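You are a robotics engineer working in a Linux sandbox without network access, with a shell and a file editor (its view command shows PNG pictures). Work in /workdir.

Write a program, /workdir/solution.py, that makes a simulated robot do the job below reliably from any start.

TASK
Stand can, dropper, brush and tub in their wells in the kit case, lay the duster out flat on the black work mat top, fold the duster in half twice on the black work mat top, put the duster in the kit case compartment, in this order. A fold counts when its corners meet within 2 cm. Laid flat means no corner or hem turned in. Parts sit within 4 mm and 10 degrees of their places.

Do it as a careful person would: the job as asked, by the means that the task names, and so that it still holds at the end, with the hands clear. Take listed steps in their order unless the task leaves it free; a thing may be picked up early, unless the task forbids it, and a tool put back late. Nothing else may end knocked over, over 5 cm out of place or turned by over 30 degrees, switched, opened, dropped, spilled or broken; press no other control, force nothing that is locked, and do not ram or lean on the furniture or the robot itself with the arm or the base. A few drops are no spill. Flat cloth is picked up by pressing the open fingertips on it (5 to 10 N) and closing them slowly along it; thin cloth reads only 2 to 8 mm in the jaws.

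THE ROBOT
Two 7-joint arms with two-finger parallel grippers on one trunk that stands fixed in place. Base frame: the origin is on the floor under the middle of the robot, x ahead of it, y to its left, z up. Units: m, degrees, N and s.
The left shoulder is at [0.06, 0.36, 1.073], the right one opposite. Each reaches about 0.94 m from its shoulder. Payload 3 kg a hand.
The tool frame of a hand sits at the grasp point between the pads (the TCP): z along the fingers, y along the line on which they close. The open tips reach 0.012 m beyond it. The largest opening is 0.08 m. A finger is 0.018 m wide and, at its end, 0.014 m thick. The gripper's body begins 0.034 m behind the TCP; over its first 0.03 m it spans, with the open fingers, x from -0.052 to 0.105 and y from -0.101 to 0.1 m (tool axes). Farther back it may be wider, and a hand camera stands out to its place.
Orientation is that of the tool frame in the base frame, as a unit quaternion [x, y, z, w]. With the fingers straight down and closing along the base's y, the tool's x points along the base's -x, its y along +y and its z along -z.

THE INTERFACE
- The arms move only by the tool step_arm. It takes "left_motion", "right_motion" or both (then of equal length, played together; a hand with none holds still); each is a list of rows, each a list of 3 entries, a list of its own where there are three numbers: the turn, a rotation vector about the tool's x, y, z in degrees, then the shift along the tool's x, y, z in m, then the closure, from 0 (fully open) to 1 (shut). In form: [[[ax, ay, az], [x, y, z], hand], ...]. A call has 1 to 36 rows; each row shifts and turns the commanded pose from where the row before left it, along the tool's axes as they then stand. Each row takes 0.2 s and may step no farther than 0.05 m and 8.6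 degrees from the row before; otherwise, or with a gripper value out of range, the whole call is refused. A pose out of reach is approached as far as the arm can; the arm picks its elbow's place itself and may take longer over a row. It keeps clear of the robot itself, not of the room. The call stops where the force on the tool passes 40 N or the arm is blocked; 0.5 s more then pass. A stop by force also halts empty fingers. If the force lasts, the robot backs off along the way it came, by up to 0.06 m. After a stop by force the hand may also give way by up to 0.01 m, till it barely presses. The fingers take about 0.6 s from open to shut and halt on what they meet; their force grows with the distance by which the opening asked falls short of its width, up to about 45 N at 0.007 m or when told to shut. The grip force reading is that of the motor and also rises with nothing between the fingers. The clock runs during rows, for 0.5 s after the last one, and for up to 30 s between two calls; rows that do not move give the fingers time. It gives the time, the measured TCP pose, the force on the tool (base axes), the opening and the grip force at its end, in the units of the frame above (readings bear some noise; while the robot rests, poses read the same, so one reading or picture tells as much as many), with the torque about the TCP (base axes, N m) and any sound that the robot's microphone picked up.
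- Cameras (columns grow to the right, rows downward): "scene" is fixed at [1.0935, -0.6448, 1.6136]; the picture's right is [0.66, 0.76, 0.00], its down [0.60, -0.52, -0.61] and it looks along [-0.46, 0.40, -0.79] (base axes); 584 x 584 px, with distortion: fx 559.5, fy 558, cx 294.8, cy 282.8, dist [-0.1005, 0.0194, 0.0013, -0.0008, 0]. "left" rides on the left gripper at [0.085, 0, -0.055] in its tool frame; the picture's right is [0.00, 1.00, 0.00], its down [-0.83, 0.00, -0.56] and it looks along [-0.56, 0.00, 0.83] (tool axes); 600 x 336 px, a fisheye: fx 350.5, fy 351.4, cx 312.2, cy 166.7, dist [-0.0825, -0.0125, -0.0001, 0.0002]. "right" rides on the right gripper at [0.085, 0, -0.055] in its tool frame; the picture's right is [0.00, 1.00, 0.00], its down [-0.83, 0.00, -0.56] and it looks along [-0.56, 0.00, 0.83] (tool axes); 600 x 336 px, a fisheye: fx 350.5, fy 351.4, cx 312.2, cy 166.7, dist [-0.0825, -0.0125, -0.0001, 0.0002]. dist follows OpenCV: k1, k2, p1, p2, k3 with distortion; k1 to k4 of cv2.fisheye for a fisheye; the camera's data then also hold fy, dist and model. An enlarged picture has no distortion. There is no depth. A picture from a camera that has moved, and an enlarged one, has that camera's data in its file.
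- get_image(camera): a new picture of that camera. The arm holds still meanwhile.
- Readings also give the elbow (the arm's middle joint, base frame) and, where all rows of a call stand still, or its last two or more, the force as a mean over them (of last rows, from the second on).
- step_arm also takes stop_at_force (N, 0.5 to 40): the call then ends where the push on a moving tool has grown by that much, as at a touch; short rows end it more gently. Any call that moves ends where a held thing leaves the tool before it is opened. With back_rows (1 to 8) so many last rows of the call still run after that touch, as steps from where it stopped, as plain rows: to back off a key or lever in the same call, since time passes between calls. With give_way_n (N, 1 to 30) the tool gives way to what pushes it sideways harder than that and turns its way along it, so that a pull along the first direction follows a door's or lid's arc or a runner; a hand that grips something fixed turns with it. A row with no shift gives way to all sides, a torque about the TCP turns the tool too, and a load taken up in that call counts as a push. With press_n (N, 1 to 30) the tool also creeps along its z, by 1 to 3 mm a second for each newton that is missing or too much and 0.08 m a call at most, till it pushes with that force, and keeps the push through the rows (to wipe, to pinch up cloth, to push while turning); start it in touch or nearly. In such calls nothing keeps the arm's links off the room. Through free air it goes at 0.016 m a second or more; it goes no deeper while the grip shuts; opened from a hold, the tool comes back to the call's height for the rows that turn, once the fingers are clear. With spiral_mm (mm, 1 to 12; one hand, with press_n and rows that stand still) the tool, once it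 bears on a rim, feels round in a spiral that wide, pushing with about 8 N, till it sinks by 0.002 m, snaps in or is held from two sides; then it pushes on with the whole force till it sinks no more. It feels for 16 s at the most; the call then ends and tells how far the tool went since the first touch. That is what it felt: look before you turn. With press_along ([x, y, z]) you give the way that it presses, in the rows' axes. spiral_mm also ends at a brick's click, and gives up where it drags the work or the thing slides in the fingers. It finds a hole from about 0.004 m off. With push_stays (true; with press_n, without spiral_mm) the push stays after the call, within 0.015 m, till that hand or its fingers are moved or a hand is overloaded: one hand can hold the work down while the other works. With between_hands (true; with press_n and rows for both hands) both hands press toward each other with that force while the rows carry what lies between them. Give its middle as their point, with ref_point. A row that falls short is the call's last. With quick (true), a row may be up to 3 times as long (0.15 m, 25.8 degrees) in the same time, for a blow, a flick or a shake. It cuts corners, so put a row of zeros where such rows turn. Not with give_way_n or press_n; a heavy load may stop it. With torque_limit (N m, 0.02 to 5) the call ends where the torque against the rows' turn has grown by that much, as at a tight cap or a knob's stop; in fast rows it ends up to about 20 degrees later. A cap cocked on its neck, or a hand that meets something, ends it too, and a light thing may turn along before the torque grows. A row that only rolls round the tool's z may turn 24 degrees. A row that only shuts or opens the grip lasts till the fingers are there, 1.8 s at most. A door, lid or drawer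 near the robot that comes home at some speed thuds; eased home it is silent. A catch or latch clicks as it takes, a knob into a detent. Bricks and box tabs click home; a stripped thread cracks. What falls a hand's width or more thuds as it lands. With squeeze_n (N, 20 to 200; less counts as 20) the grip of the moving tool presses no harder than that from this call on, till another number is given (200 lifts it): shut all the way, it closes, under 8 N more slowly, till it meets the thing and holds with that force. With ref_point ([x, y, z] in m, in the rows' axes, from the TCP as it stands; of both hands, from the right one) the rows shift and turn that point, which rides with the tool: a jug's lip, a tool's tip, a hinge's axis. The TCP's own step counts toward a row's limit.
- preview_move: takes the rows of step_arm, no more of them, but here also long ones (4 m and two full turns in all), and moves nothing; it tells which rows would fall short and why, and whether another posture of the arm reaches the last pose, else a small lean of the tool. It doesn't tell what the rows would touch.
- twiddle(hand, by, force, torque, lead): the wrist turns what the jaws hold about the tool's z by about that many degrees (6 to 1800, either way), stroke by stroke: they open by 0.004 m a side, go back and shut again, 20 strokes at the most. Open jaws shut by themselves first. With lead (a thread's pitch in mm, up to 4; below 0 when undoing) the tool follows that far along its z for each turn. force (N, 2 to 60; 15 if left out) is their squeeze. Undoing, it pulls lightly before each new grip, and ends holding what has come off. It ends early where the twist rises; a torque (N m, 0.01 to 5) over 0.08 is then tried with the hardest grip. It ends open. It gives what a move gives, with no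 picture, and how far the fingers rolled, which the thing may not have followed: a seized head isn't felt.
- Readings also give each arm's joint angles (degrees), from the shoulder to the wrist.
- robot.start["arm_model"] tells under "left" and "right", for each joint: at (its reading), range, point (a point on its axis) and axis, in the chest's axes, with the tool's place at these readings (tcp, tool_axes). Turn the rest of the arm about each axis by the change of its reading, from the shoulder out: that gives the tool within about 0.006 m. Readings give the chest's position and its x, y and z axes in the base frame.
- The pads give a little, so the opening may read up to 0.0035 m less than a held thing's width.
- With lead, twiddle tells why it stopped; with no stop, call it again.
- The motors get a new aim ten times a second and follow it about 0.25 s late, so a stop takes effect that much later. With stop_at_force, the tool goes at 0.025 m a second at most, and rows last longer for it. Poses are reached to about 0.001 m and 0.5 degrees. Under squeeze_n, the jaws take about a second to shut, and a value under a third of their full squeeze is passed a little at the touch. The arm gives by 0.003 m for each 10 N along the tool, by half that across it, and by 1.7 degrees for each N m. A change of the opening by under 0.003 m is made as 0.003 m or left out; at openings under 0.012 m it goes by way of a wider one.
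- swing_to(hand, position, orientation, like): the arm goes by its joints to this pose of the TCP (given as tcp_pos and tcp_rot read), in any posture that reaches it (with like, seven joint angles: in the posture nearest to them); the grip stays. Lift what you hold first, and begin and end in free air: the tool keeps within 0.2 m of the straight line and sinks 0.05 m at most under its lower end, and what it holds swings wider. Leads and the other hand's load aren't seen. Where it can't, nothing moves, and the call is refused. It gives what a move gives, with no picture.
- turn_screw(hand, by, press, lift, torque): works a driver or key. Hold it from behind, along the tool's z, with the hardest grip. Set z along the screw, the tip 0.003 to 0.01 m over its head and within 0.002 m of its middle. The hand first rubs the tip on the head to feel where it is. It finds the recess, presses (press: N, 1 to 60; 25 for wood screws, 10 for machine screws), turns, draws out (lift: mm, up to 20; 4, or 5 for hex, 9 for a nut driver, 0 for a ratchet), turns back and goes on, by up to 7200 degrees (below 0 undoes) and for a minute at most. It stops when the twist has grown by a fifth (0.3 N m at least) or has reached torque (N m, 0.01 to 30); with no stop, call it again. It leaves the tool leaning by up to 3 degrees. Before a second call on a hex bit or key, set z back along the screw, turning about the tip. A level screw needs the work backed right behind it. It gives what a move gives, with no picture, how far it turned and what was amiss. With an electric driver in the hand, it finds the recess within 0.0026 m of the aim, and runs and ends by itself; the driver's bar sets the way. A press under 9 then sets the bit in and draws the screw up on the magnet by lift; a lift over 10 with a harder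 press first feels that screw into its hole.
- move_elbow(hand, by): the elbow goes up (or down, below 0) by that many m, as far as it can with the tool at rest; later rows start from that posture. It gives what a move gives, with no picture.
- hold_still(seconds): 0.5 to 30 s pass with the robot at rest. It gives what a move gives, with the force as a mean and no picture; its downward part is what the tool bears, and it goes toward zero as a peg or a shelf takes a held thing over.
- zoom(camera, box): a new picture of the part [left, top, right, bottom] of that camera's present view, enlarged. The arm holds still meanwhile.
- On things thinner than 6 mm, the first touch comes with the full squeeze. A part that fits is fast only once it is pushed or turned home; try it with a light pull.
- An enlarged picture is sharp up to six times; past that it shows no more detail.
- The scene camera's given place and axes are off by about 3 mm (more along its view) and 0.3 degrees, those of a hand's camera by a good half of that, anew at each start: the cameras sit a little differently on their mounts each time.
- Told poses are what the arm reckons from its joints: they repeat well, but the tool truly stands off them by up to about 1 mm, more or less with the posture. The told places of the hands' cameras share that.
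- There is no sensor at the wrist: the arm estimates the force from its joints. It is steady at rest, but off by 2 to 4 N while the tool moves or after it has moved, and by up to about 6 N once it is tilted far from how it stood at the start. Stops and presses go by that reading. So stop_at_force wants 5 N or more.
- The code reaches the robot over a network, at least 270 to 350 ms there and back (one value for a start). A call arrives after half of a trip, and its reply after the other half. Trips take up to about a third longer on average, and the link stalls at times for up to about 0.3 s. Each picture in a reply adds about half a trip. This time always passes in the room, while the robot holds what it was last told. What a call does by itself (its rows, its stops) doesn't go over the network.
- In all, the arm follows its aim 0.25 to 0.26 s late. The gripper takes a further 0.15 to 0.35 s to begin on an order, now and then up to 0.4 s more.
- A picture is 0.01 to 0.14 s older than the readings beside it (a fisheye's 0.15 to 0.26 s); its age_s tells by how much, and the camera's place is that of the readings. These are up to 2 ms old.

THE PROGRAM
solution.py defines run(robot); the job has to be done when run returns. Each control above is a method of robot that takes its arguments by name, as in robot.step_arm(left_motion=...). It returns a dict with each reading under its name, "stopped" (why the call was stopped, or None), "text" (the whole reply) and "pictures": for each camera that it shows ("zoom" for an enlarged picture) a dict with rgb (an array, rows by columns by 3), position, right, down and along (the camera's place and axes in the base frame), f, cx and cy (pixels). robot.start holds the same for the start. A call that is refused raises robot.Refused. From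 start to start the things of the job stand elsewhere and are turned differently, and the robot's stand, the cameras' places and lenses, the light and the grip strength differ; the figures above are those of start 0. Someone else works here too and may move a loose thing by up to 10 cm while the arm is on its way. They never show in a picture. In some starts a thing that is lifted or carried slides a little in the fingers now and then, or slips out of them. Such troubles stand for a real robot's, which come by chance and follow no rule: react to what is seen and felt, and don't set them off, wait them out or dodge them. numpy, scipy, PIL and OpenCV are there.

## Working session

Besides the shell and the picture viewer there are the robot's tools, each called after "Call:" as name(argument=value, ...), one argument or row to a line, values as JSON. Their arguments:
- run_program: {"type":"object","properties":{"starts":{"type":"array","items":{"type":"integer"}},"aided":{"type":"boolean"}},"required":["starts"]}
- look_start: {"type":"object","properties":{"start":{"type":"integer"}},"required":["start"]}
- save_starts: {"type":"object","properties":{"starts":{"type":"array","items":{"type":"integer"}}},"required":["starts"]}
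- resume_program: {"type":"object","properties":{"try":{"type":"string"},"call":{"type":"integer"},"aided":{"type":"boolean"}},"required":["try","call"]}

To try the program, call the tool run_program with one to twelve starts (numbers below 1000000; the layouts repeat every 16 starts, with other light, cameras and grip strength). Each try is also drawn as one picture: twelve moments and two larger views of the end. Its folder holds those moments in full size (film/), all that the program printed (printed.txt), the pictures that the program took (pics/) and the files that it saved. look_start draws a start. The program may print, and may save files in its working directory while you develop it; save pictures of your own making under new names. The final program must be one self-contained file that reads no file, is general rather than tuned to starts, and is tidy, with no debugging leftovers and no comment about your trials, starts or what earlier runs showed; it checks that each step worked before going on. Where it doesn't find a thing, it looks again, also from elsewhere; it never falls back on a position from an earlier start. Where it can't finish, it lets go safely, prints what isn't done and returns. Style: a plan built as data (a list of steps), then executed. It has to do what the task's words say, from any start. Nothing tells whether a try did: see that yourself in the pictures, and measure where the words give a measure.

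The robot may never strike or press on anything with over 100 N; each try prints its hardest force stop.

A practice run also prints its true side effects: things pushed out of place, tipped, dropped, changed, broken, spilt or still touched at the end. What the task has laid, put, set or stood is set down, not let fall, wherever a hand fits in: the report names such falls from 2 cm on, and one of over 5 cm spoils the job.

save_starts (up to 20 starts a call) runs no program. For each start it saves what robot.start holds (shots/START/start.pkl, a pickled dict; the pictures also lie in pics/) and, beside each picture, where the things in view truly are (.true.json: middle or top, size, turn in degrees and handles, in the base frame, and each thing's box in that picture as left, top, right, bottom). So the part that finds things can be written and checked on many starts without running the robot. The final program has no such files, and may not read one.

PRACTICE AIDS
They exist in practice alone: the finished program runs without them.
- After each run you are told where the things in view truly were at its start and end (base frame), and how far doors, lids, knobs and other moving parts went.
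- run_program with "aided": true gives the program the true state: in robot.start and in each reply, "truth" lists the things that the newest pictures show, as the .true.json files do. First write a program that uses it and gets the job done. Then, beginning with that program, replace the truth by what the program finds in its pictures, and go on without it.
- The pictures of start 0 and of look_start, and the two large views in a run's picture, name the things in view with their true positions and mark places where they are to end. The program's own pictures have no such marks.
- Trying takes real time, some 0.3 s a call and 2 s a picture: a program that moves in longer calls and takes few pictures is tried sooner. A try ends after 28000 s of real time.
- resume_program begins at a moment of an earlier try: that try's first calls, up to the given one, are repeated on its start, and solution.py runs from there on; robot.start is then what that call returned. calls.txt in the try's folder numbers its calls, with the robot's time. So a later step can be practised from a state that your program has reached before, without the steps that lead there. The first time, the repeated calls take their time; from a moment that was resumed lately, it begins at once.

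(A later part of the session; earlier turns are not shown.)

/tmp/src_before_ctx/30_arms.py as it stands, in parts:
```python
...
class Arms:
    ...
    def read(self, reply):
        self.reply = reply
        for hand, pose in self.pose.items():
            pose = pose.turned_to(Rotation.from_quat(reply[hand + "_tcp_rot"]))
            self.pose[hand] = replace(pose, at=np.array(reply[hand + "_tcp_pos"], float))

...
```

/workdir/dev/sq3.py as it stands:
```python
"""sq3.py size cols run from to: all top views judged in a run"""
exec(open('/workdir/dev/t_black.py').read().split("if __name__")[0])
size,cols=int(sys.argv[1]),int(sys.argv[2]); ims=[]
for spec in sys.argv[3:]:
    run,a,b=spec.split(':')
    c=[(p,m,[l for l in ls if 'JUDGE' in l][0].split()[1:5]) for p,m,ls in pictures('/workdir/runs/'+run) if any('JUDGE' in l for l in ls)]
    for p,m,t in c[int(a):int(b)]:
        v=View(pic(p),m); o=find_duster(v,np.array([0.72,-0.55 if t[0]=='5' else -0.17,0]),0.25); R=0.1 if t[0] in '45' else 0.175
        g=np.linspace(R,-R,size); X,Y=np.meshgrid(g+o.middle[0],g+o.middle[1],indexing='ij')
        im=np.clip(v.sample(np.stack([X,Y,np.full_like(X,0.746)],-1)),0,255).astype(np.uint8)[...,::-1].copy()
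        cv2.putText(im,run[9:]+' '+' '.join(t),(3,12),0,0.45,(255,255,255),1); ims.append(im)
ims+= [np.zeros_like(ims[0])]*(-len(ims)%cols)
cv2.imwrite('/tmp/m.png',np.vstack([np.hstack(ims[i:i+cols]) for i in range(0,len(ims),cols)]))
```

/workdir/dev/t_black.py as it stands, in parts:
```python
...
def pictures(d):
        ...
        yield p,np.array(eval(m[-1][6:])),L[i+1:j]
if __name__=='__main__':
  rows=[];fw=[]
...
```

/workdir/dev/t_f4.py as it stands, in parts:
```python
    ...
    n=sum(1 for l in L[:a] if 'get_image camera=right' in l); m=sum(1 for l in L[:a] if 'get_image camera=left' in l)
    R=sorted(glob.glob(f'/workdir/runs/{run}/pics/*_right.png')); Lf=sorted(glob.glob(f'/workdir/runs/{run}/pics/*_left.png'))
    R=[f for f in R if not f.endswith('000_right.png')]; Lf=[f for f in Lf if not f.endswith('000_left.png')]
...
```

```bash
cd /workdir && cat src/40_parts.py
```

```text
# ---------------------------------------------------------------- the bench

TRAVEL_Z = 0.93         # an empty hand passes over everything on the bench at this height
PARKED = {"left": Pose(np.array([0.45, 0.48, 1.05]), -45.0, opening=FULL_OPENING),
          "right": Pose(np.array([0.50, -0.45, 1.02]), 0.0, opening=FULL_OPENING)}


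class Bench:
    """The robot at its bench, and where the case and the mat are."""

    def __init__(self, robot):
        self.arms = Arms(robot)
        self.eyes = Eyes(robot, self.arms)
        self.case = self.mat = None

    def has_bearings(self):
        return self.eyes.mount["right"] is not None

    def way_to(self, hand, pose):
        """The way of an empty hand to a pose, over everything."""
        return [end.raised_to(TRAVEL_Z) for end in (self.arms.pose[hand], pose) if end.at[2] < TRAVEL_Z] + [pose]

    def travel(self, hand, pose):
        self.arms.move({hand: self.way_to(hand, pose)}, step=0.048)

    def look_at(self, target, distance, yaw, radius):
        """An enlarged picture of a place from the right hand, which leans forward as far as the arm needs."""
        poses = [looking_at(target, distance, yaw, (tilt, 0)) for tilt in (0, 10, 20, 30)]
        self.travel("right", next((pose for pose in poses if reach_left("right", pose) > 0.005), poses[-1]))
        return self.eyes.zoom("right", target, radius)

    def overviews(self):
        """Pictures of the whole bench, from one place after another."""
        for hand in SHOULDERS:
            self.travel(hand, PARKED[hand].shifted([-0.05, 0, 0]))
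        yield self.eyes.look("scene")
        for y in (-0.5, -0.15):
            self.travel("right", looking_at([0.75, y, TABLE_Z], 0.5, 0))
            yield self.eyes.look("right")

    def seat_camera(self, case):
        """Look at the wells from four sides, which places the case and the right hand's camera; tells whether it did."""
        views = []
        for yaw, tilt, distance in ((90, 20, 0.28), (0, 0, 0.30), (0, 15, 0.22), (-90, 20, 0.26)):
            middle = case.to_base(0, 0, CASE_BLOCK_Z)
            self.travel("right", looking_at(middle, distance, yaw, (tilt, 0)))
            views.append(self.eyes.zoom("right", middle, 0.11 if views else 0.13))
            if len(views) == 1 and not (case := find_case(views[0])):
                return False
        case, mount, on_rim = fit_wells(views, case)
        if on_rim > 0.6:
            self.case, self.eyes.mount["right"] = case, mount
        return self.has_bearings()

    def get_bearings(self):
        """Find the mat and the case: roughly from afar, then closely."""
        for view in self.overviews():
            case, self.mat = find_case(view), self.mat or find_mat(view)
            if case and self.mat and self.seat_camera(case):
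                self.mat = find_mat(self.look_at(self.mat.to_base(0, 0, MAT_Z), 0.52, 0, 0.24)) or self.mat
                return
        raise Trouble("the mat or the case is not to be seen")

    def look_at_case(self):
        """Find the case anew from above."""
        for distance, radius in ((0.45, 0.2), (0.6, 0.3)):
            view = self.look_at(self.case.to_base(*np.mean(CASE_OUTLINE, 0), CASE_RIM_Z), distance, 0, radius)
            case = follow_case(view, self.case)
            if case:
                self.case = case
                return
        raise Trouble("the case is not to be seen")

    def clear_hands(self):
        """Open the hands where they are, and take them away from the bench."""
        arms = self.arms
        for hand, parked in PARKED.items():
            arms.play({hand: [arms.pose[hand].opened(min(arms.width(hand) + 0.01, FULL_OPENING))]})
            arms.play({hand: self.way_to(hand, parked)}, step=0.048)

    def ground(self, around, reach):
        """Points of whatever a thing may rest on near a place."""
        points = grid(np.subtract(around[:2], reach), np.add(around[:2], reach), 0.0015, TABLE_Z).reshape(-1, 3)
        points[np.abs(self.mat.from_base(points)).max(1) < MAT_SIDE / 2, 2] = MAT_Z
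        for box, z in ((CASE_OUTLINE, CASE_FLOOR_Z), (CASE_BLOCK, CASE_BLOCK_Z)):
            points[within(self.case.from_base(points), box), 2] = z
        return points


# ---------------------------------------------------------------- standing the parts in their wells

LOOK_Z = 0.862          # no point of a hand is lower than this while it looks at a part
WELL_DEPTH = CASE_BLOCK_Z - CASE_FLOOR_Z
LOOKOUTS = ((-0.05, 0.16, -90, 12), (-0.05, 0.16, 90, 12), (-0.05, 0.0, 0, 10), (-0.05, 0.42, 0, 10),
            (0.15, 0.1, 0, 25), (-0.05, -0.2, 0, 10))       # x and y in the case's frame, the hand's yaw and tilt
REST = (-0.02, -0.04)                                       # where on the mat a fallen part is stood up again
SIDINGS = ((0.05, 0.10), (0.09, -0.02), (-0.13, -0.10))     # where on the mat a part that is in the way may wait
TILTS = (0, 10, 20, 25, 30, 38)                             # of the fingers against a standing part
TAPS = [radius * heading(a) for radius, step in ((0, 360), (0.0015, 60), (0.003, 40)) for a in range(0, 360, step)]


def grip_point(foot, axis, height):
    """Where the jaws take a part: at a height above its foot, but with the fingertips clear of the table."""
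    point = foot + axis * height
    return np.r_[point[:2], max(point[2], MAT_Z + 0.017)]


def grips(foot, axis, height, tilt, opening):
    """The poses that hold a part, the fingers tilted that much against its axis; below zero, with the camera on top."""
    upright = range(-100, 131, 10) if tilt >= 0 else range(140, 201, 10)
    for azimuth in upright if stands(axis) else [a for a in bearing(axis) + [0, 360] if -150 < a < 215]:
        pose = Pose(grip_point(foot, axis, height), azimuth, tilt * heading(azimuth)[:2], opening)
        yield pose if stands(axis) else pose.tipped(UP, axis)


def backed_off(pose):
    """The pose drawn back along the fingers till the whole hand is above the tallest part."""
    lowest = clearance(pose, np.zeros((0, 3))) + MAT_Z
    return pose.shifted(pose.pointing * max(LOOK_Z - lowest, 0.045) / pose.pointing[2])


def rate_grip(pose, obstacles):
    """How good a grip pose is: room around the hand on its way in counts most."""
    if pose.pointing[2] > -0.5 or min(reach_left("right", end) for end in (pose, backed_off(pose))) < 0:
        return -1.0
    room = min(clearance(pose.toward(backed_off(pose), share), obstacles) for share in (0, 0.3, 0.6))
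    return min(room, 0.012) + 0.1 * min(reach_left("right", pose), 0.02) - 0.00001 * abs(pose.yaw - 15)


class Parts:
    """Finds the parts and stands them in their wells with the right hand."""

    def __init__(self, bench):
        self.bench, self.arms, self.eyes = bench, bench.arms, bench.eyes
        self.spots = {}         # foot and axis of each part
        self.seated = []
        self.unsure = set()     # parts that may have fallen over
        self.in_hand = None
        self.hold = None        # foot and axis, in the tool frame, of the part in the hand

    def well(self, part):
        return self.bench.case.to_base(0, part.well_y, CASE_FLOOR_Z)

    def is_seated(self, part):
        return part in self.seated

    def loose(self):
        return [part for part in PARTS if part not in self.seated]

    def obstacles(self, but):
        spots = {**self.spots, **{part: (self.well(part), UP) for part in self.seated}}
        return np.concatenate([case_skin(self.bench.case)]
                              + [part_skin(part, *spot) for part, spot in spots.items() if part is not but])

    def note(self, view, parts, around, reach):
        """Note those of the parts that a picture shows near a place, and return them."""
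        ground, found = self.bench.ground(around, reach), []
        for part in parts:
            known = self.spots.get(part)
            spot = (find_fallen_part if known is None and part in self.unsure else find_part)([view], part, ground)
            if spot:
                found.append(part)
                if known is None or np.linalg.norm(spot[0] - known[0]) > 0.008:
                    self.spots[part] = spot
        return found

    def survey(self, wanted):
        """Look from several sides till all loose parts are found, and farther off till the wanted one is."""
        self.spots = {}
        for k, (x, y, yaw, tilt) in enumerate(LOOKOUTS):
            middle = self.bench.case.to_base(x, y, TABLE_Z + 0.03)
            self.bench.travel("right", looking_at(middle, 0.42, yaw, tilt * heading(yaw)[:2]))
            for side in (-0.11, 0.11):
                missing = [part for part in self.loose() if part not in self.spots]
                if not missing or k > 2 and wanted not in missing:
                    return
                self.note(self.eyes.zoom("right", middle + side * heading(yaw + 90), 0.19), missing, middle, 0.35)
            if len(self.spots) == len(self.loose()):
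                return
        if wanted not in self.spots:
            self.unsure.add(wanted)
            raise Trouble(f"the {wanted.name} is not to be seen")

    def goals(self, part):
        """Where to take a part, and by which heights and tilts: to its well; else to the mat, upright or lying handily."""
        rest, top = self.bench.mat.to_base(*REST, MAT_Z), [part.grip_height]
        return [((self.well(part), UP), product(top, TILTS)), ((rest, UP), product(top, TILTS + (-35, -50, -58))),
                ((rest + part.radius * UP, heading(130)), product(top + [0.04, 0.02], (90, 75, 60, 105, 120)))]

    def plan_grip(self, part, goals):
        """The pose that takes a part, the one that puts it down with that grip, and its foot and axis there; or None."""
        obstacles = self.obstacles(part)
        for goal, holds in goals:
            options = []
            for height, tilt in holds:
                picks, places = (sorted(((rate_grip(pose, obstacles), pose) for pose in
                                         grips(*spot, height, tilt, part.grip_width + slack)), key=lambda rated: -rated[0])[:3]
                                 for spot, slack in ((self.spots[part], 0.018), (goal, 0.008)))
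                options += [(min(a, b) + 0.2 * (a + b) - 0.00004 * min(abs(tilt), abs(tilt - 90)), pick, place)
                            for a, pick in picks for b, place in places if a > 0.001 and b > 0.002]
            for _, pick, place in sorted(options, key=lambda option: -option[0])[:12]:
                way = [*self.bench.way_to("right", backed_off(pick)), pick, pick.shifted(0.07 * UP),
                       place.shifted(0.07 * UP), place, backed_off(place)]
                if self.arms.can_follow("right", way):
                    return pick, place.opened(0), goal
        return None

    def roll_clear(self, part):
        """Roll a lying part, under the shut fingertips, to the side where it has more room; tells whether there is any."""
        obstacles = self.obstacles(part)
        foot, axis = self.spots[part]
        middle, across = foot + axis * part.height * 0.35, unit(np.cross(UP, axis))
        side = max((across, -across), key=lambda way: cKDTree(obstacles).query(middle + 0.035 * way)[0])

        def rating(pose):
            return min(rate_grip(pose.shifted(way * side), obstacles) for way in (0, 0.036))

        over = middle + (part.radius + 0.012) * UP - 0.008 * side
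        pose = max((Pose(over, yaw, (tilt, 0)) for yaw in range(-130, 200, 10) for tilt in (0, 20, 35)), key=rating)
        if rating(pose) < 0.003:
            return False
        del self.spots[part]
        self.bench.travel("right", backed_off(pose))
        self.arms.move({"right": [pose.shifted(0.008 * UP)]}, step=0.005, stop_at_force=7)
        self.arms.play({"right": [pose.shifted(-0.004 * UP)]}, step=0.002, stop_at_force=5)
        self.arms.play({"right": [self.arms.pose["right"].shifted(0.036 * side)]}, step=0.003, press_n=5,
                       press_along=pose.turn.inv().apply(-UP).tolist())
        return True

    def look_closely(self, part):
        """Measure a part that may have fallen from two sides; from a third where it is hidden."""
        foot, axis = self.spots[part]
        middle, views = foot + axis * part.height / 2, []
        space = np.reshape([grid(middle[:2] - 0.07, middle[:2] + 0.07, 0.003, z)
                            for z in np.arange(TABLE_Z, CASE_RIM_Z + 0.004, 0.004)], (-1, 3))
        for yaw in (-70, 70, 0):
            views.append(self.bench.look_at(middle, 0.3, yaw, 0.1))
            for earlier in views[:-1]:
                spot = find_fallen_part([earlier, views[-1]], part, space, (90, *range(-30, 70, 15)))
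                if spot:
                    self.spots[part] = spot
                    return
        if not stands(axis):        # a standing part is measured again from before its grip
            del self.spots[part]

    def look_from_grip(self, part, pick):
        """Measure a standing part from before its grip; returns the grip, or None if things are not as planned."""
        self.bench.travel("right", backed_off(pick))
        before = dict(self.spots)
        if part in self.note(self.eyes.look("right"), [other for other in before if stands(before[other][1])], pick.at, 0.16):
            foot, axis = self.spots[part]
            view = self.eyes.zoom("right", foot + axis * part.height / 2, 0.65 * part.height)
            for shift, lean in ((0.01, 0.01), (0.003, 0.05)):
                foot, axis, quality = fit_part([view], part, foot, axis, (shift, shift, 0.0005), lean)
            if quality > 0.5:
                self.spots[part] = (foot, axis)
                pick = replace(pick, at=grip_point(foot, axis, part.grip_height))
                undisturbed = all(self.spots[other] is spot for other, spot in before.items() if other is not part)
                roomy = undisturbed or rate_grip(pick, self.obstacles(part)) > 0.004
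                return pick if roomy and np.linalg.norm(foot - before[part][0]) < 0.012 else None
            self.unsure.add(part)
        del self.spots[part]
        return None

    def line_up(self, part, goals):
        """Find a part and bring the hand before it; returns what `plan_grip` does."""
        for _ in range(6):
            if part not in self.spots:
                self.survey(part)
            if part in self.unsure:
                self.look_closely(part)
            if part not in self.spots:
                continue
            plan, standing = self.plan_grip(part, goals(part)), stands(self.spots[part][1])
            if plan is None:
                if standing or not self.roll_clear(part):
                    return None
            elif not standing:
                self.bench.travel("right", backed_off(plan[0]))
                return plan
            elif pick := self.look_from_grip(part, plan[0]):
                return pick, *plan[1:]
        raise Trouble(f"the {part.name} cannot be made out")

    def held(self, pose, hold):
        """Foot and axis, in the base frame, of a part that a hand at a pose holds."""
        return pose.at + pose.turn.apply(hold[0]), pose.turn.apply(hold[1])

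    def measure_held(self, part, hold, slips=(0,)):
        """The held part's foot and axis in the tool frame, from an earlier measure and likely slips; None if unseen."""
        pose = self.arms.pose["right"]
        foot, axis = self.held(pose, hold)
        view = self.eyes.zoom("right", foot + axis * part.grip_height * 0.45, 0.6 * part.grip_height + 0.015)
        fits = [fit_part([view], part, foot - axis * slip, axis, (0.004, 0.004, 0.006), 0.1, (0, part.grip_height - 0.012))
                for slip in slips]
        foot, axis, quality = max(fits, key=lambda fit: fit[2] + 0.04 * (fit is fits[0]))
        return pose.turn.inv().apply([foot - pose.at, axis]) if quality > 0.5 else None

    def take(self, part, pick):
        """Grip a part. Returns by how much the camera misjudges its foot and axis in the jaws."""
        arms = self.arms
        foot, axis = self.spots.pop(part)
        self.unsure.add(part)
        arms.move({"right": [pick.toward(backed_off(pick), 0.75)]}, step=0.02)
        arms.move({"right": [pick]}, step=0.005, stop_at_force=7)
        arms.move({"right": [pick.opened(0)]})
        if abs(arms.width("right") - part.grip_width) > 0.007:
            raise Trouble(f"the {part.name} is not in the jaws")
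        pose = arms.pose["right"]
        self.in_hand, self.hold = part, pose.turn.inv().apply([foot - pose.at, axis])
        self.hold[0, 1] = -self.hold[1, 1] * part.grip_height       # the jaws centre it
        seen = self.measure_held(part, self.hold)
        return np.zeros((2, 3)) if seen is None else seen - self.hold

    def carry(self, part, goal):
        """Carry the part in the hand to a pose, no higher than needed: straight, or round the wells."""
        start, obstacles = self.arms.pose["right"], self.obstacles(part)
        nearest, aside = cKDTree(obstacles), -0.07 * heading(self.bench.case.yaw)

        def clear(way):
            poses = [a.toward(b, share) for a, b in zip(way, way[1:]) for share in np.linspace(0, 1, 13)]
            skin = np.concatenate([part_skin(part, *self.held(pose, self.hold)) for pose in poses])
            return skin[:, 2].min() > MAT_Z + 0.012 and nearest.query(skin)[0].min() > 0.014 and all(
                clearance(pose, obstacles) > 0.012 for pose in poses)

        ways = ([pose.raised_to(z) for pose in (start, *via, goal)]
                for z in np.arange(max(start.at[2], goal.at[2]), 1.0, 0.01)
                for via in ([], [goal.shifted(aside)], [start.shifted(aside), goal.shifted(aside)]))
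        way = next(filter(clear, ways), [start.raised_to(1.0), goal.raised_to(1.0)])
        self.arms.move({"right": [*way, goal]}, step=0.03)

    def seat(self, foot, axis):
        """The pose, turned as little as may be, that brings the held part to a foot and an axis."""
        pose = self.arms.pose["right"]
        pose = pose.tipped(pose.turn.apply(self.hold[1]), axis)
        return replace(pose, at=foot - pose.turn.apply(self.hold[0]))

    def refit_case(self, view):
        """Follow a small shift of the case by the rims of its empty wells; tells whether they were found."""
        known = self.bench.case
        for shift, enough in [(np.zeros(3), 0.3)] + [(0.009 * heading(a), 0.55) for a in range(0, 360, 60)]:
            case, _, on_rim = fit_wells([view], replace(known, origin=known.origin + shift[:2]), self.loose(),
                                        self.eyes.mount["right"])
            if on_rim > enough and abs(case.yaw - known.yaw) < 4:
                self.bench.case = case
                return True
        return False

    def tap_into_well(self, seat):
        """Let the held part down to its seat; where it meets the rim, try again a little to the side."""
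        arms = self.arms
        arms.move({"right": [seat.shifted((WELL_DEPTH + 0.02) * UP)]}, step=0.02)
        for offset in TAPS:
            aim, now = seat.shifted(offset), arms.pose["right"]
            over = aim.shifted((WELL_DEPTH + 0.006) * UP)
            arms.move({"right": [now.raised_to(max(over.at[2], now.at[2])), over]}, step=0.02)
            if not arms.play({"right": [aim.shifted((WELL_DEPTH - 0.009) * UP)]}, step=0.002, stop_at_force=7):
                arms.play({"right": [aim.shifted(-0.006 * UP)]}, step=0.003, stop_at_force=7)
            if arms.pose["right"].at[2] < seat.at[2] + 0.009:
                return True
        arms.move({"right": [seat.shifted((WELL_DEPTH + 0.035) * UP)]})
        return False

    def lower_into_well(self, part, misjudged):
        """Line the held part up with its well by sight, and let it down till it stands on the well's floor."""
        seen = self.measure_held(part, self.hold + misjudged, (0, 0.005, 0.01, -0.005))
        if seen is not None and (np.linalg.norm(seen - misjudged - self.hold, axis=1) > (0.003, 0.04)).any():
            self.hold = seen - misjudged        # it has slid in the jaws
        view = self.eyes.look("right")
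        in_sight = view.shows([self.well(other) + WELL_DEPTH * UP for other in self.loose() if other is not part] or
                              [self.well(part) + WELL_DEPTH * UP], border=25).mean()
        if not self.refit_case(view) and in_sight > 0.6:
            raise Trouble("the wells are not where they were")
        if not self.tap_into_well(self.seat(self.well(part), UP)):
            raise Trouble(f"the {part.name} does not go into its well")

    def set_down(self, part, place, goal):
        """Carry the held part to the mat and lower it there."""
        self.carry(part, place.shifted(0.02 * UP))
        self.arms.play({"right": [self.seat(*goal).shifted(rise * UP) for rise in (0.015, -0.008)]},
                       step=0.002, stop_at_force=6)
        self.let_go()
        self.spots[part] = goal

    def let_go(self):
        self.in_hand = None
        opened = self.arms.pose["right"].opened(self.arms.width("right") + 0.01)
        self.arms.move({"right": [opened]})
        self.arms.play({"right": [backed_off(opened)]}, step=0.015)

    def check_wells(self):
        """Look at the row of wells and note which parts sit in theirs."""
        middle = self.bench.case.to_base(0, 0, CASE_BLOCK_Z + 0.03)
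        self.bench.travel("right", looking_at(middle, 0.27, self.bench.case.yaw, (15, 0)))
        view = self.eyes.zoom("right", middle, 0.12)
        empty = [part for part in PARTS if not fills_well(view, part, self.well(part))]
        self.seated = [part for part in PARTS if part not in empty]
        if empty:
            self.refit_case(view)
        self.seated = [part for part in self.seated if sits_at(view, part, self.well(part))]

    def make_room(self, part):
        """Take the loose part that is nearest to a hemmed-in one away to the mat."""
        def room(point, but):
            return min((np.linalg.norm(foot - point) for other, (foot, _) in self.spots.items() if other is not but), default=1)

        def sidings(other):
            place = max((self.bench.mat.to_base(*xy, MAT_Z) for xy in SIDINGS), key=partial(room, but=other))
            return [((place, UP), product([other.grip_height], TILTS)),
                    ((place + other.radius * UP, heading(130)), product([0.04], (90, 75, 105)))]

        here = grip_point(*self.spots[part], part.grip_height)
        gaps = {other: np.linalg.norm((foot - here)[:2]) for other, (foot, _) in self.spots.items() if other is not part}
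        for other in sorted((other for other in gaps if gaps[other] < 0.16), key=gaps.get):
            if plan := self.line_up(other, sidings):
                self.take(other, plan[0])
                self.set_down(other, *plan[1:])
                return
        self.spots = {}
        raise Trouble(f"there is no room to take the {part.name}")

    def stand(self, part):
        """Take a part and stand it in its well, by way of the mat where no grip suits both ends."""
        for _ in range(7):
            plan = self.line_up(part, self.goals)
            if plan is None:
                self.make_room(part)
                continue
            pick, place, goal = plan
            misjudged = self.take(part, pick)
            if np.allclose(goal[0], self.well(part)):
                self.carry(part, place.shifted(0.06 * UP))
                self.lower_into_well(part, misjudged)
                self.let_go()
                self.check_wells()
                return
            self.set_down(part, place, goal)

    def recover(self):
        """After a mishap: set down what the hand still holds, and find the case again."""
        self.arms.read(self.arms.robot.hold_still(seconds=1.0))
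        part, pose = self.in_hand, self.arms.pose["right"]
        if part and self.arms.width("right") > 0.005:
            axis, rest = self.held(pose, self.hold)[1], self.bench.mat.to_base(*REST, MAT_Z)
            goal = (rest, UP) if axis[2] > 0.5 else (rest + part.radius * UP, unit(axis * [1, 1, 0]))
            self.set_down(part, self.seat(*goal), goal)
        else:
            self.spots, self.unsure = {}, set(PARTS)
            self.let_go()
        self.bench.look_at_case()
        self.check_wells()
```

```bash
cd /workdir && sed -n '/===== stand the brush/,$p' runs/086_start220/log.txt | cut -c1-220 | head -90 | grep -v "fills_well\|sits_at"; grep -n "^PARTS\|Part(" -A1 src/00_head.py
```

```text
===== stand the brush in its well call 54
#55 preview_move r8
#56 t=96.4 real=135 r7   | r [0.8831,-0.2895,0.895] F[-0.8,0.9,-0.1] w0.0458 g0.0 J[6,50,0,83,15,9,-18]
#57 get_image camera=right
#58 zoom camera=right,box=[204, 0, 419, 215]
    fit_part brush [ 0.9424 -0.2789  0.7399] [0.2 0.1] 0.71 err [ 0.5  1.2 -0.1] tilt 0
    fit_part brush [ 0.942  -0.279   0.7397] [1.  0.3] 0.74 err [ 0.8  1.2 -0.3] tilt 0
#59 t=98.6 real=139 r2   | r [0.8978,-0.2869,0.8769] F[-1.4,1.7,0.2] w0.0458 g0.0 J[6,55,0,77,15,10,-18]
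#60 t=102.5 real=142 r15,stop_at_force=7   | r [0.9434,-0.2794,0.8183] F[-0.5,0.7,-0.3] w0.0458 g0.1 J[7,75,-2,49,12,19,-14]
#61 t=104.0 real=144 r1   | r [0.9439,-0.2783,0.8181] F[-0.8,0.9,0.0] w0.0267 g30.1 J[6,75,-2,48,13,18,-14]
#62 zoom camera=right,box=[144, 0, 480, 336]
    fit_part brush [ 0.9423 -0.2786  0.7408] [1.9 0.1] 0.71 err [ 1.8  0.4 -0.2] tilt 1
#63 t=106.9 real=148 r18 STOP row 6 (right hand): the held thing left the tool; the commanded pose is now the measured one  | r [0.9328,-0.2999,0.9429] F[-1.2,1.4,-0.2] w0.0 g23.0 J[4,56,-1,64,16,24,-22]
TROUBLE stopped in row 6 (right hand): the held thing left the tool; the commanded pose is now the measured one
===== recover stand the brush in its well call 63
#64 hold_still seconds=1.0
#65 t=110.1 real=151 r1   | r [0.9328,-0.2999,0.9429] F[-1.8,1.6,-0.1] w0.0099 g0.0 J[4,56,-1,64,16,24,-22]
#66 t=111.7 real=152 r4   | r [0.8988,-0.3079,0.9877] F[-1.2,1.0,-0.6] w0.0099 g0.0 J[4,44,0,78,16,21,-23]
#67 t=114.3 real=154 r9   | r [0.5842,-0.5169,1.1163] F[0.5,1.5,-0.6] w0.08 g0.0 J[-4,-2,-13,114,0,68,-16]
#68 zoom camera=right,box=[155, 0, 467, 312]
    follow_case Frame(origin=array([ 0.796 , -0.5177]), yaw=0.19777716202270626)
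#69 t=117.0 real=158 r5   | r [0.7073,-0.5183,0.9653] F[0.2,0.5,0.2] w0.08 g0.1 J[-5,21,-10,111,12,35,-22]
#70 zoom camera=right,box=[158, 0, 469, 311]
    fit_wells [ 0.8001 -0.5166] 0.15 1.0
    fit_part can [ 0.8011 -0.4449  0.7435] [-0.1 -0.2] 0.92 err [ 1.   0.9 -0.5] tilt 0
    fit_part dropper [ 0.8004 -0.4902  0.743 ] [-0.2 -0.1] 0.94 err [ 2.2  0.7 -1. ] tilt 0
===== stand the brush in its well call 70
#71 t=121.0 real=162 r13   | r [0.7495,-0.1827,1.0561] F[0.0,-0.3,-0.2] w0.08 g0.0 J[32,35,-20,72,0,78,105]
#72 zoom camera=right,box=[71, 0, 378, 307]
    find_fallen_part brush 1
    fit_part tub [ 0.6642 -0.3578  0.7401] [0.  0.1] 0.9 err [ 0.2  0.2 -0.6] tilt 0
    fit_part tub [ 0.6642 -0.3578  0.7402] [0.1 0.1] 0.91 err [ 0.2  0.3 -0.5] tilt 0
    fit_part tub [ 0.6644 -0.3628  0.7633] [ 2.8 57.2] 0.41 err [  2.3  33.4 -15.5] tilt 0
    fit_part tub [ 0.6644 -0.363   0.7637] [ 3.  57.2] 0.41 err [  2.4  33.3 -15.3] tilt 0
    fit_part tub [ 0.6631 -0.3593  0.761 ] [ 2.7 49.8] 0.42 err [ 0.9 32.   0.8] tilt 0
    fit_part tub [ 0.6642 -0.3613  0.7632] [ 1.7 50.9] 0.49 err [ 1.4 30.7  1.8] tilt 0
    find_fallen_part tub 1 [ 0.6642 -0.3578  0.7402] [0.0019 0.0022 1.    ] err [ 0.2  0.3 -0.5] tilt 0
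#73 zoom camera=right,box=[250, 0, 557, 307]
    fit_part brush [ 0.9454 -0.2749  0.758 ] [57.2  0.8] 0.86 err [-1.7  2.7  2. ] tilt 90
    fit_part brush [ 0.945  -0.274   0.7595] [57.2  0.2] 0.88 err [-2.1  3.1  2.6] tilt 90
    fit_part brush [ 0.9362 -0.2831  0.7463] [40.5 23.3] 0.63 err [-23.9  12.2  18.4] tilt 90
    fit_part brush [ 0.9358 -0.2823  0.7475] [41.5 22.7] 0.64 err [-23.6  12.5  18.9] tilt 90
    find_fallen_part brush 1 [ 0.945  -0.274   0.7595] [ 0.9979  0.0026 -0.0646] err [-2.1  3.1  2.6] tilt 90
#74 t=125.9 real=169 r5   | r [0.9005,-0.2189,0.9485] F[-0.6,0.1,0.2] w0.08 g0.1 J[16,58,-11,53,8,50,77]
#75 zoom camera=right,box=[193, 15, 426, 248]
#76 t=131.1 real=174 r19   | r [0.9002,-0.3268,0.948] F[-0.1,1.4,0.1] w0.08 g0.0 J[-5,54,12,61,-14,46,-61]
#77 zoom camera=right,box=[197, 14, 431, 247]
    fit_part brush [ 0.943  -0.2731  0.7684] [56.6  0.8] 0.57 err [-4.5  4.5  7.3] tilt 90
    fit_part brush [ 0.9444 -0.2732  0.7622] [57.1 -0.2] 0.66 err [-2.8  3.7  4.5] tilt 90
    fit_part brush [ 0.9476 -0.2781  0.7537] [57.3  2.2] 0.78 err [ 0.6  0.7 -0.5] tilt 90
    fit_part brush [ 0.9477 -0.2781  0.7537] [57.3  2.2] 0.79 err [ 0.7  0.7 -0.5] tilt 90
    fit_part brush [ 0.9462 -0.2773  0.75  ] [54.4  2.2] 0.43 err [-3.1  1.4 10. ] tilt 90
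    fit_part brush [ 0.9469 -0.2777  0.7483] [54.2  2.3] 0.45 err [-2.6  1.1  8.7] tilt 90
    find_fallen_part brush 2 [ 0.9477 -0.2781  0.7537] [ 0.9992  0.0391 -0.0056] err [ 0.7  0.7 -0.5] tilt 90
TROUBLE there is no room to take the brush
===== recover stand the brush in its well call 77
#78 hold_still seconds=1.0
#79 t=136.4 real=180 r1   | r [0.9002,-0.3264,0.9481] F[0.0,1.3,0.0] w0.08 g0.1 J[-5,54,12,61,-14,46,-61]
#80 t=138.0 real=181 r4   | r [0.8834,-0.3264,0.9924] F[-0.3,1.2,0.1] w0.08 g0.1 J[-6,47,12,67,-14,47,-61]
#81 t=141.0 real=184 r10   | r [0.5855,-0.518,1.117] F[1.0,0.1,-0.3] w0.08 g0.0 J[-19,-2,2,114,0,68,-17]
#82 zoom camera=right,box=[157, 0, 468, 311]
    follow_case Frame(origin=array([ 0.796 , -0.5178]), yaw=0.1544781121669707)
#83 t=144.4 real=188 r5   | r [0.7074,-0.5184,0.9655] F[0.6,1.5,0.1] w0.08 g0.0 J[-17,21,3,111,4,34,-18]
#84 zoom camera=right,box=[158, 0, 469, 311]
    fit_wells [ 0.7994 -0.5166] 0.18 1.0
    fit_part can [ 0.8007 -0.4449  0.7433] [-0.1 -0.2] 0.92 err [ 0.5  0.9 -0.7] tilt 0
    fit_part dropper [ 0.7999 -0.4903  0.7428] [-0.4 -0.1] 0.95 err [ 1.6  0.7 -1.2] tilt 0
===== stand the brush in its well call 84
#85 t=148.5 real=193 r13   | r [0.7484,-0.1823,1.0554] F[0.0,0.1,-0.2] w0.08 g0.0 J[23,34,-8,73,-7,77,108]
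#86 zoom camera=right,box=[69, 0, 377, 307]
    find_fallen_part brush 1
    fit_part tub [ 0.6638 -0.3584  0.7401] [0.1 0. ] 0.94 err [-0.1 -0.4 -0.6] tilt 0
    fit_part tub [ 0.6637 -0.3583  0.7402] [0.2 0. ] 0.95 err [-0.2 -0.3 -0.5] tilt 0
    fit_part tub [ 0.6645 -0.3635  0.7642] [ 3.1 57.2] 0.4 err [  2.6  32.8 -15.2] tilt 0
    fit_part tub [ 0.6644 -0.3635  0.7644] [ 3.8 57.2] 0.46 err [  2.9  32.7 -15.1] tilt 0
    fit_part tub [ 0.663  -0.3388  0.7584] [ 2.3 48.5] 0.31 err [ 0.5 51.7 -0.3] tilt 0
    fit_part tub [ 0.6624 -0.3391  0.7586] [ 2.5 48.6] 0.29 err [ 0.1 51.4 -0.2] tilt 0
    find_fallen_part tub 1 [ 0.6637 -0.3583  0.7402] [0.003  0.0001 1.    ] err [-0.2 -0.3 -0.5] tilt 0
56:CAN = Part(
57-    "can", rings=((.002, .0179), (.0243, .0178), (.0588, .0178), (.0833, .0182), (.106, .0183), (.108, .0171)),
--
60:DROPPER = Part(
61-    "dropper", rings=((.002, .0101), (.0129, .0100), (.031, .0101), (.043, .0102), (.046, .0102), (.0505, .0069),
--
66:BRUSH = Part(
67-    "brush", rings=((0, .014), (.031, .0139), (.048, .0116), (.057, .0118), (.083, .0145), (.090, .010)),
--
70:TUB = Part(
71-    "tub", rings=((0, .0227), (.018, .0226), (.0458, .0227), (.065, .0235), (.0766, .0236)),
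--
74:PARTS = (CAN, DROPPER, BRUSH, TUB)
75-
```

View /workdir/runs/086_start220/film.png

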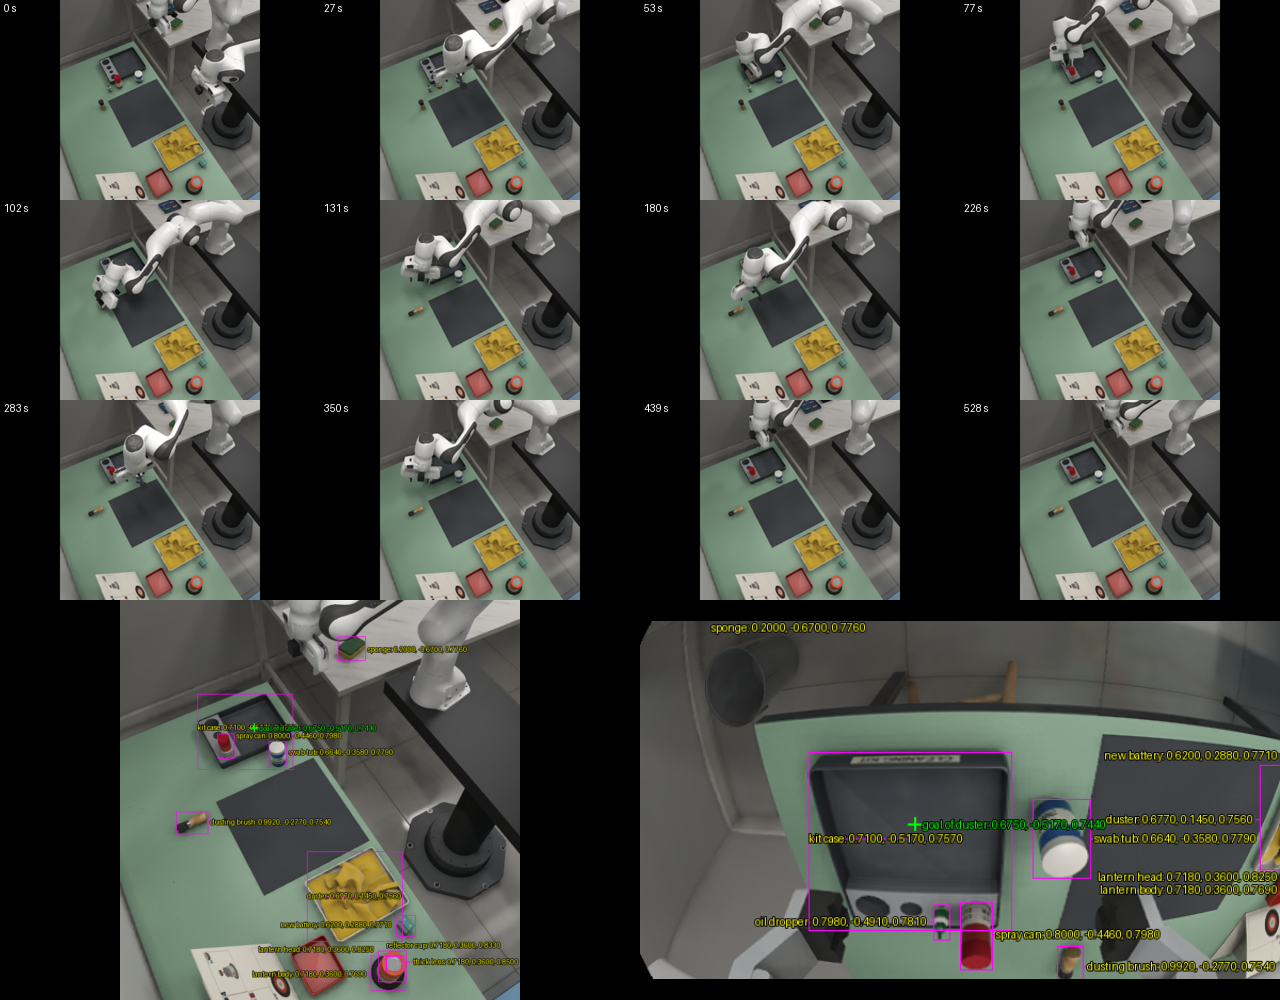

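```bash
cd /workdir && cat > dev/t_lift.py <<'EOF'
exec(open('/workdir/dev/t_black.py').read().split("if __name__")[0])
ims=[]
for run in sys.argv[1:]:
    P=list(pictures('/workdir/runs/'+run))
    k=next(i for i,(p,m,ls) in enumerate(P) if any('JUDGE 3 3' in l for l in ls))
    c=[p for p,m,ls in P[k:] if p.endswith('right.png')][:2]
    for p in c:
        im=cv2.resize(cv2.imread(p)[130:336,200:420],None,fx=1.7,fy=1.7,interpolation=cv2.INTER_CUBIC); cv2.putText(im,run[9:],(3,14),0,0.5,(255,255,255),1); ims.append(im)
cols=4; ims+= [np.zeros_like(ims[0])]*(-len(ims)%cols)
cv2.imwrite('/tmp/m.png',np.vstack([np.hstack(ims[i:i+cols]) for i in range(0,len(ims),cols)]))
EOF
python3 dev/t_lift.py 086_start{208,218,215,217,216,219,211,223}
```

```text
(no output)
```

View /tmp/m.png

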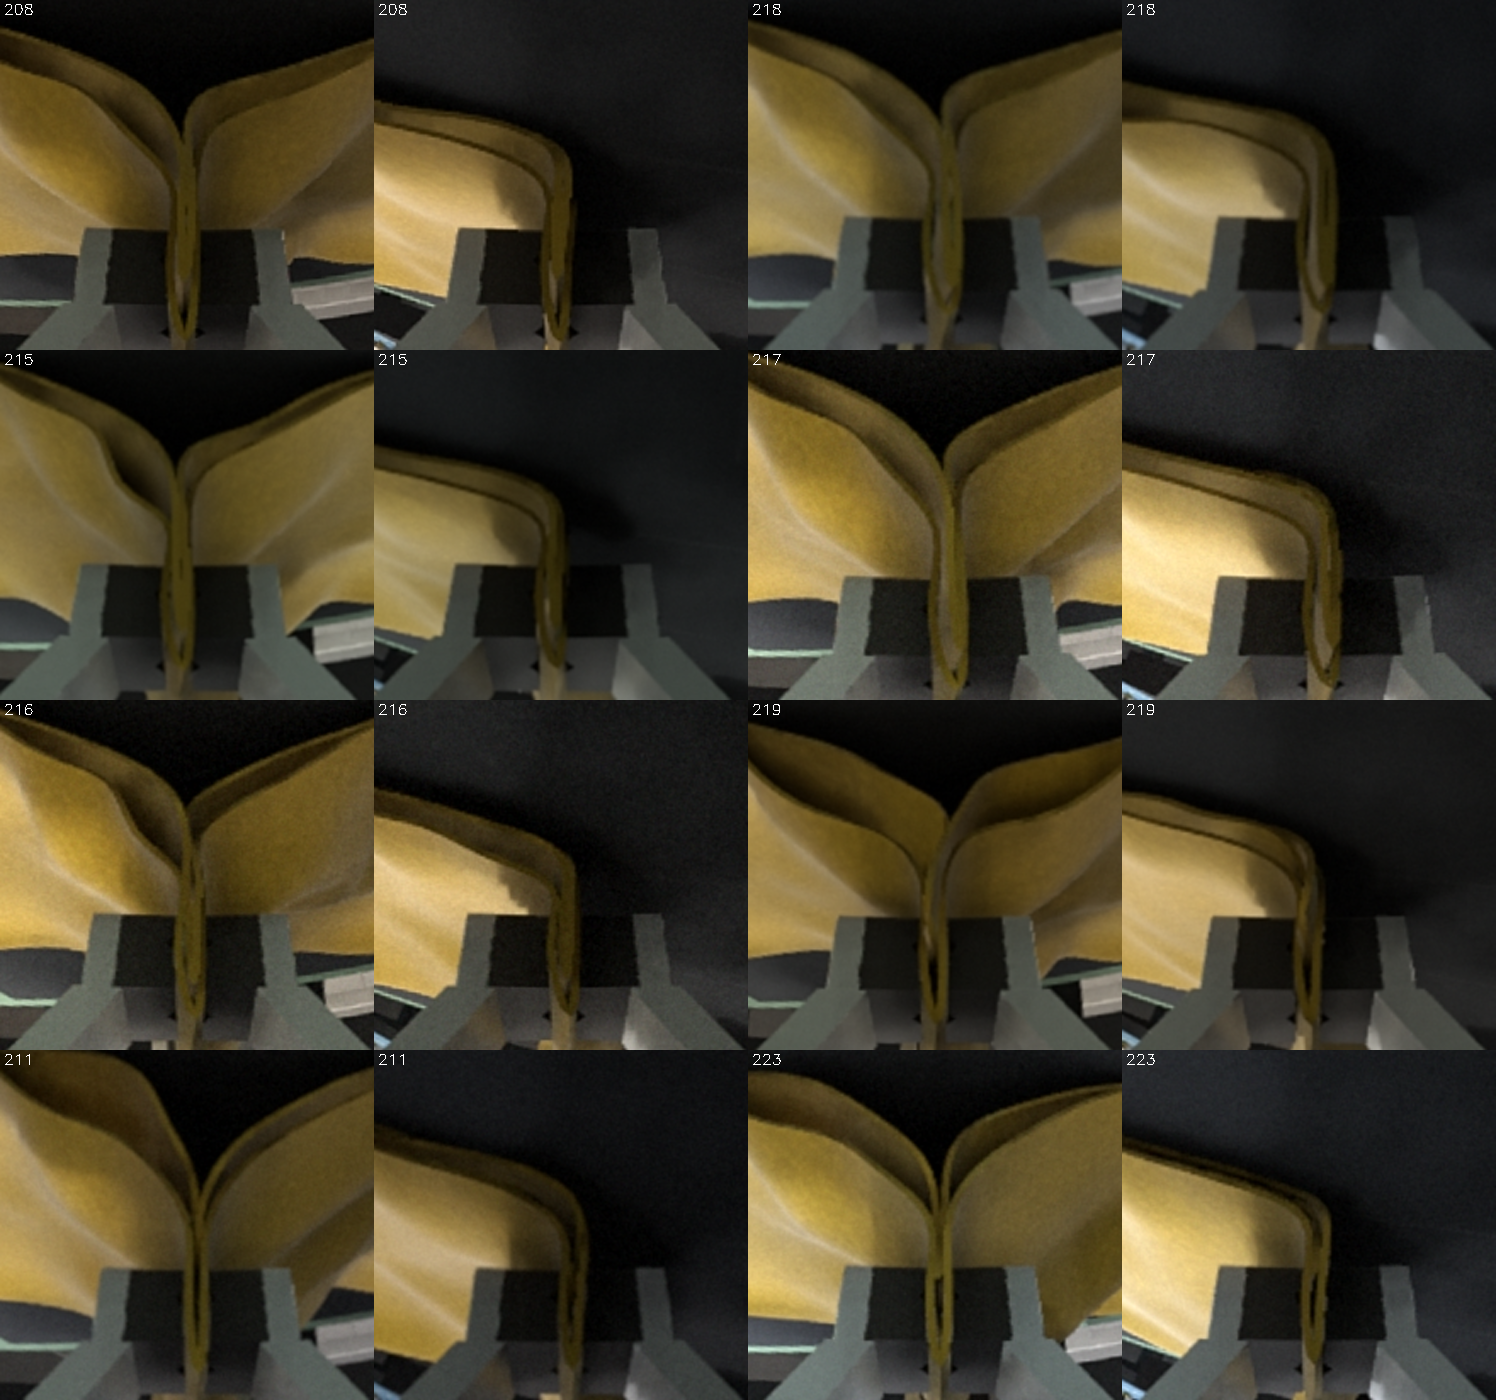

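```bash
cd /workdir && python3 dev/sq3.py 250 6 $(for s in 208 209 211 215 216 217 218 219 223; do echo 086_start$s:2:4; done) 082_start212:2:4 082_start213:2:4 082_start221:2:4; sed -n '/===== fold the duster once/,/===== fold the duster again/p' runs/086_start209/log.txt | grep -v "^REC\|JUDGE" | cut -c1-260
```

```text
===== fold the duster once call 157
#158 t=325.2 real=448 l18,r18   | l [0.7471,-0.0048,0.7779] F[0.8,0.3,-0.5] w0.04 g0.1 J[17,68,19,58,-19,57,-54] | r [0.7496,-0.2329,0.7787] F[0.0,0.1,-1.0] w0.04 g0.1 J[7,50,4,88,-5,43,-78]
#159 t=327.0 real=450 l4,r4,stop_at_force=7   | l [0.7478,-0.0061,0.7591] F[0.8,1.0,-0.1] w0.04 g0.0 J[17,70,19,55,-20,56,-54] | r [0.7509,-0.2313,0.7577] F[-0.1,-0.6,-1.1] w0.04 g0.2 J[7,53,4,86,-5,41,-78]
#160 t=332.4 real=461 l14,r14,press_n=7,press_along=[0.016970646251304723, 0.00014484596639232004, 0.9998559777215212]   | l [0.7485,-0.0079,0.7562] F[0.8,0.4,6.3] w0.0023 g30.7 J[17,71,19,55,-20,56,-54] | r [0.7521,-0.2309,0.7561] F[1.8,-2.1,6.8] w0.002 g39.4
#161 t=333.6 real=464 l2,r2   | l [0.7476,-0.0071,0.7909] F[0.7,-0.4,-1.1] w0.0023 g29.6 J[16,66,20,58,-19,57,-54] | r [0.7504,-0.2313,0.7899] F[-0.5,-1.9,-1.6] w0.002 g38.9 J[6,49,5,88,-5,43,-78]
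#162 get_image camera=left
#163 get_image camera=right
#164 t=336.4 real=473 l5,r5   | l [0.7483,-0.0081,0.8997] F[0.2,-0.1,-1.5] w0.0023 g29.6 J[16,56,21,60,-17,66,-54] | r [0.7529,-0.2313,0.8997] F[-0.5,-1.2,-2.3] w0.002 g39.5 J[6,38,6,89,-4,53,-78]
#165 t=338.8 real=479 l7,r7   | l [0.8551,-0.0566,0.894] F[0.3,1.3,0.3] w0.0023 g29.1 J[18,69,15,56,-32,11,-63] | r [0.7841,-0.2684,0.8979] F[0.4,-0.4,-0.7] w0.002 g39.0 J[10,38,-2,93,-7,38,-57]
#166 t=342.5 real=489 l14,r14   | l [0.73,-0.0111,0.7609] F[0.7,-0.1,0.1] w0.0023 g29.7 J[14,61,19,77,-28,33,-66] | r [0.6529,-0.2203,0.7612] F[0.2,-0.3,1.6] w0.0023 g39.1 J[20,38,-7,119,-13,13,-43]
#167 t=345.7 real=495 l11,r11   | l [0.7145,-0.0057,0.8611] F[1.4,0.3,-0.7] w0.0296 g0.0 J[10,47,23,87,-26,38,-66] | r [0.6372,-0.2152,0.8606] F[0.1,-1.7,-1.1] w0.0302 g0.0 J[22,23,-7,125,-12,22,-44]
#168 t=349.8 real=498 l14,r14   | l [0.5202,0.2495,1.0404] F[0.3,-0.4,-0.1] w0.0386 g0.1 J[-13,-12,26,136,6,55,-81] | r [0.5913,-0.1447,1.129] F[0.6,-0.6,-0.4] w0.0394 g0.0 J[26,2,-4,107,0,70,22]
#169 zoom camera=right,box=[177, 16, 447, 286]
===== fold the duster again call 169
```

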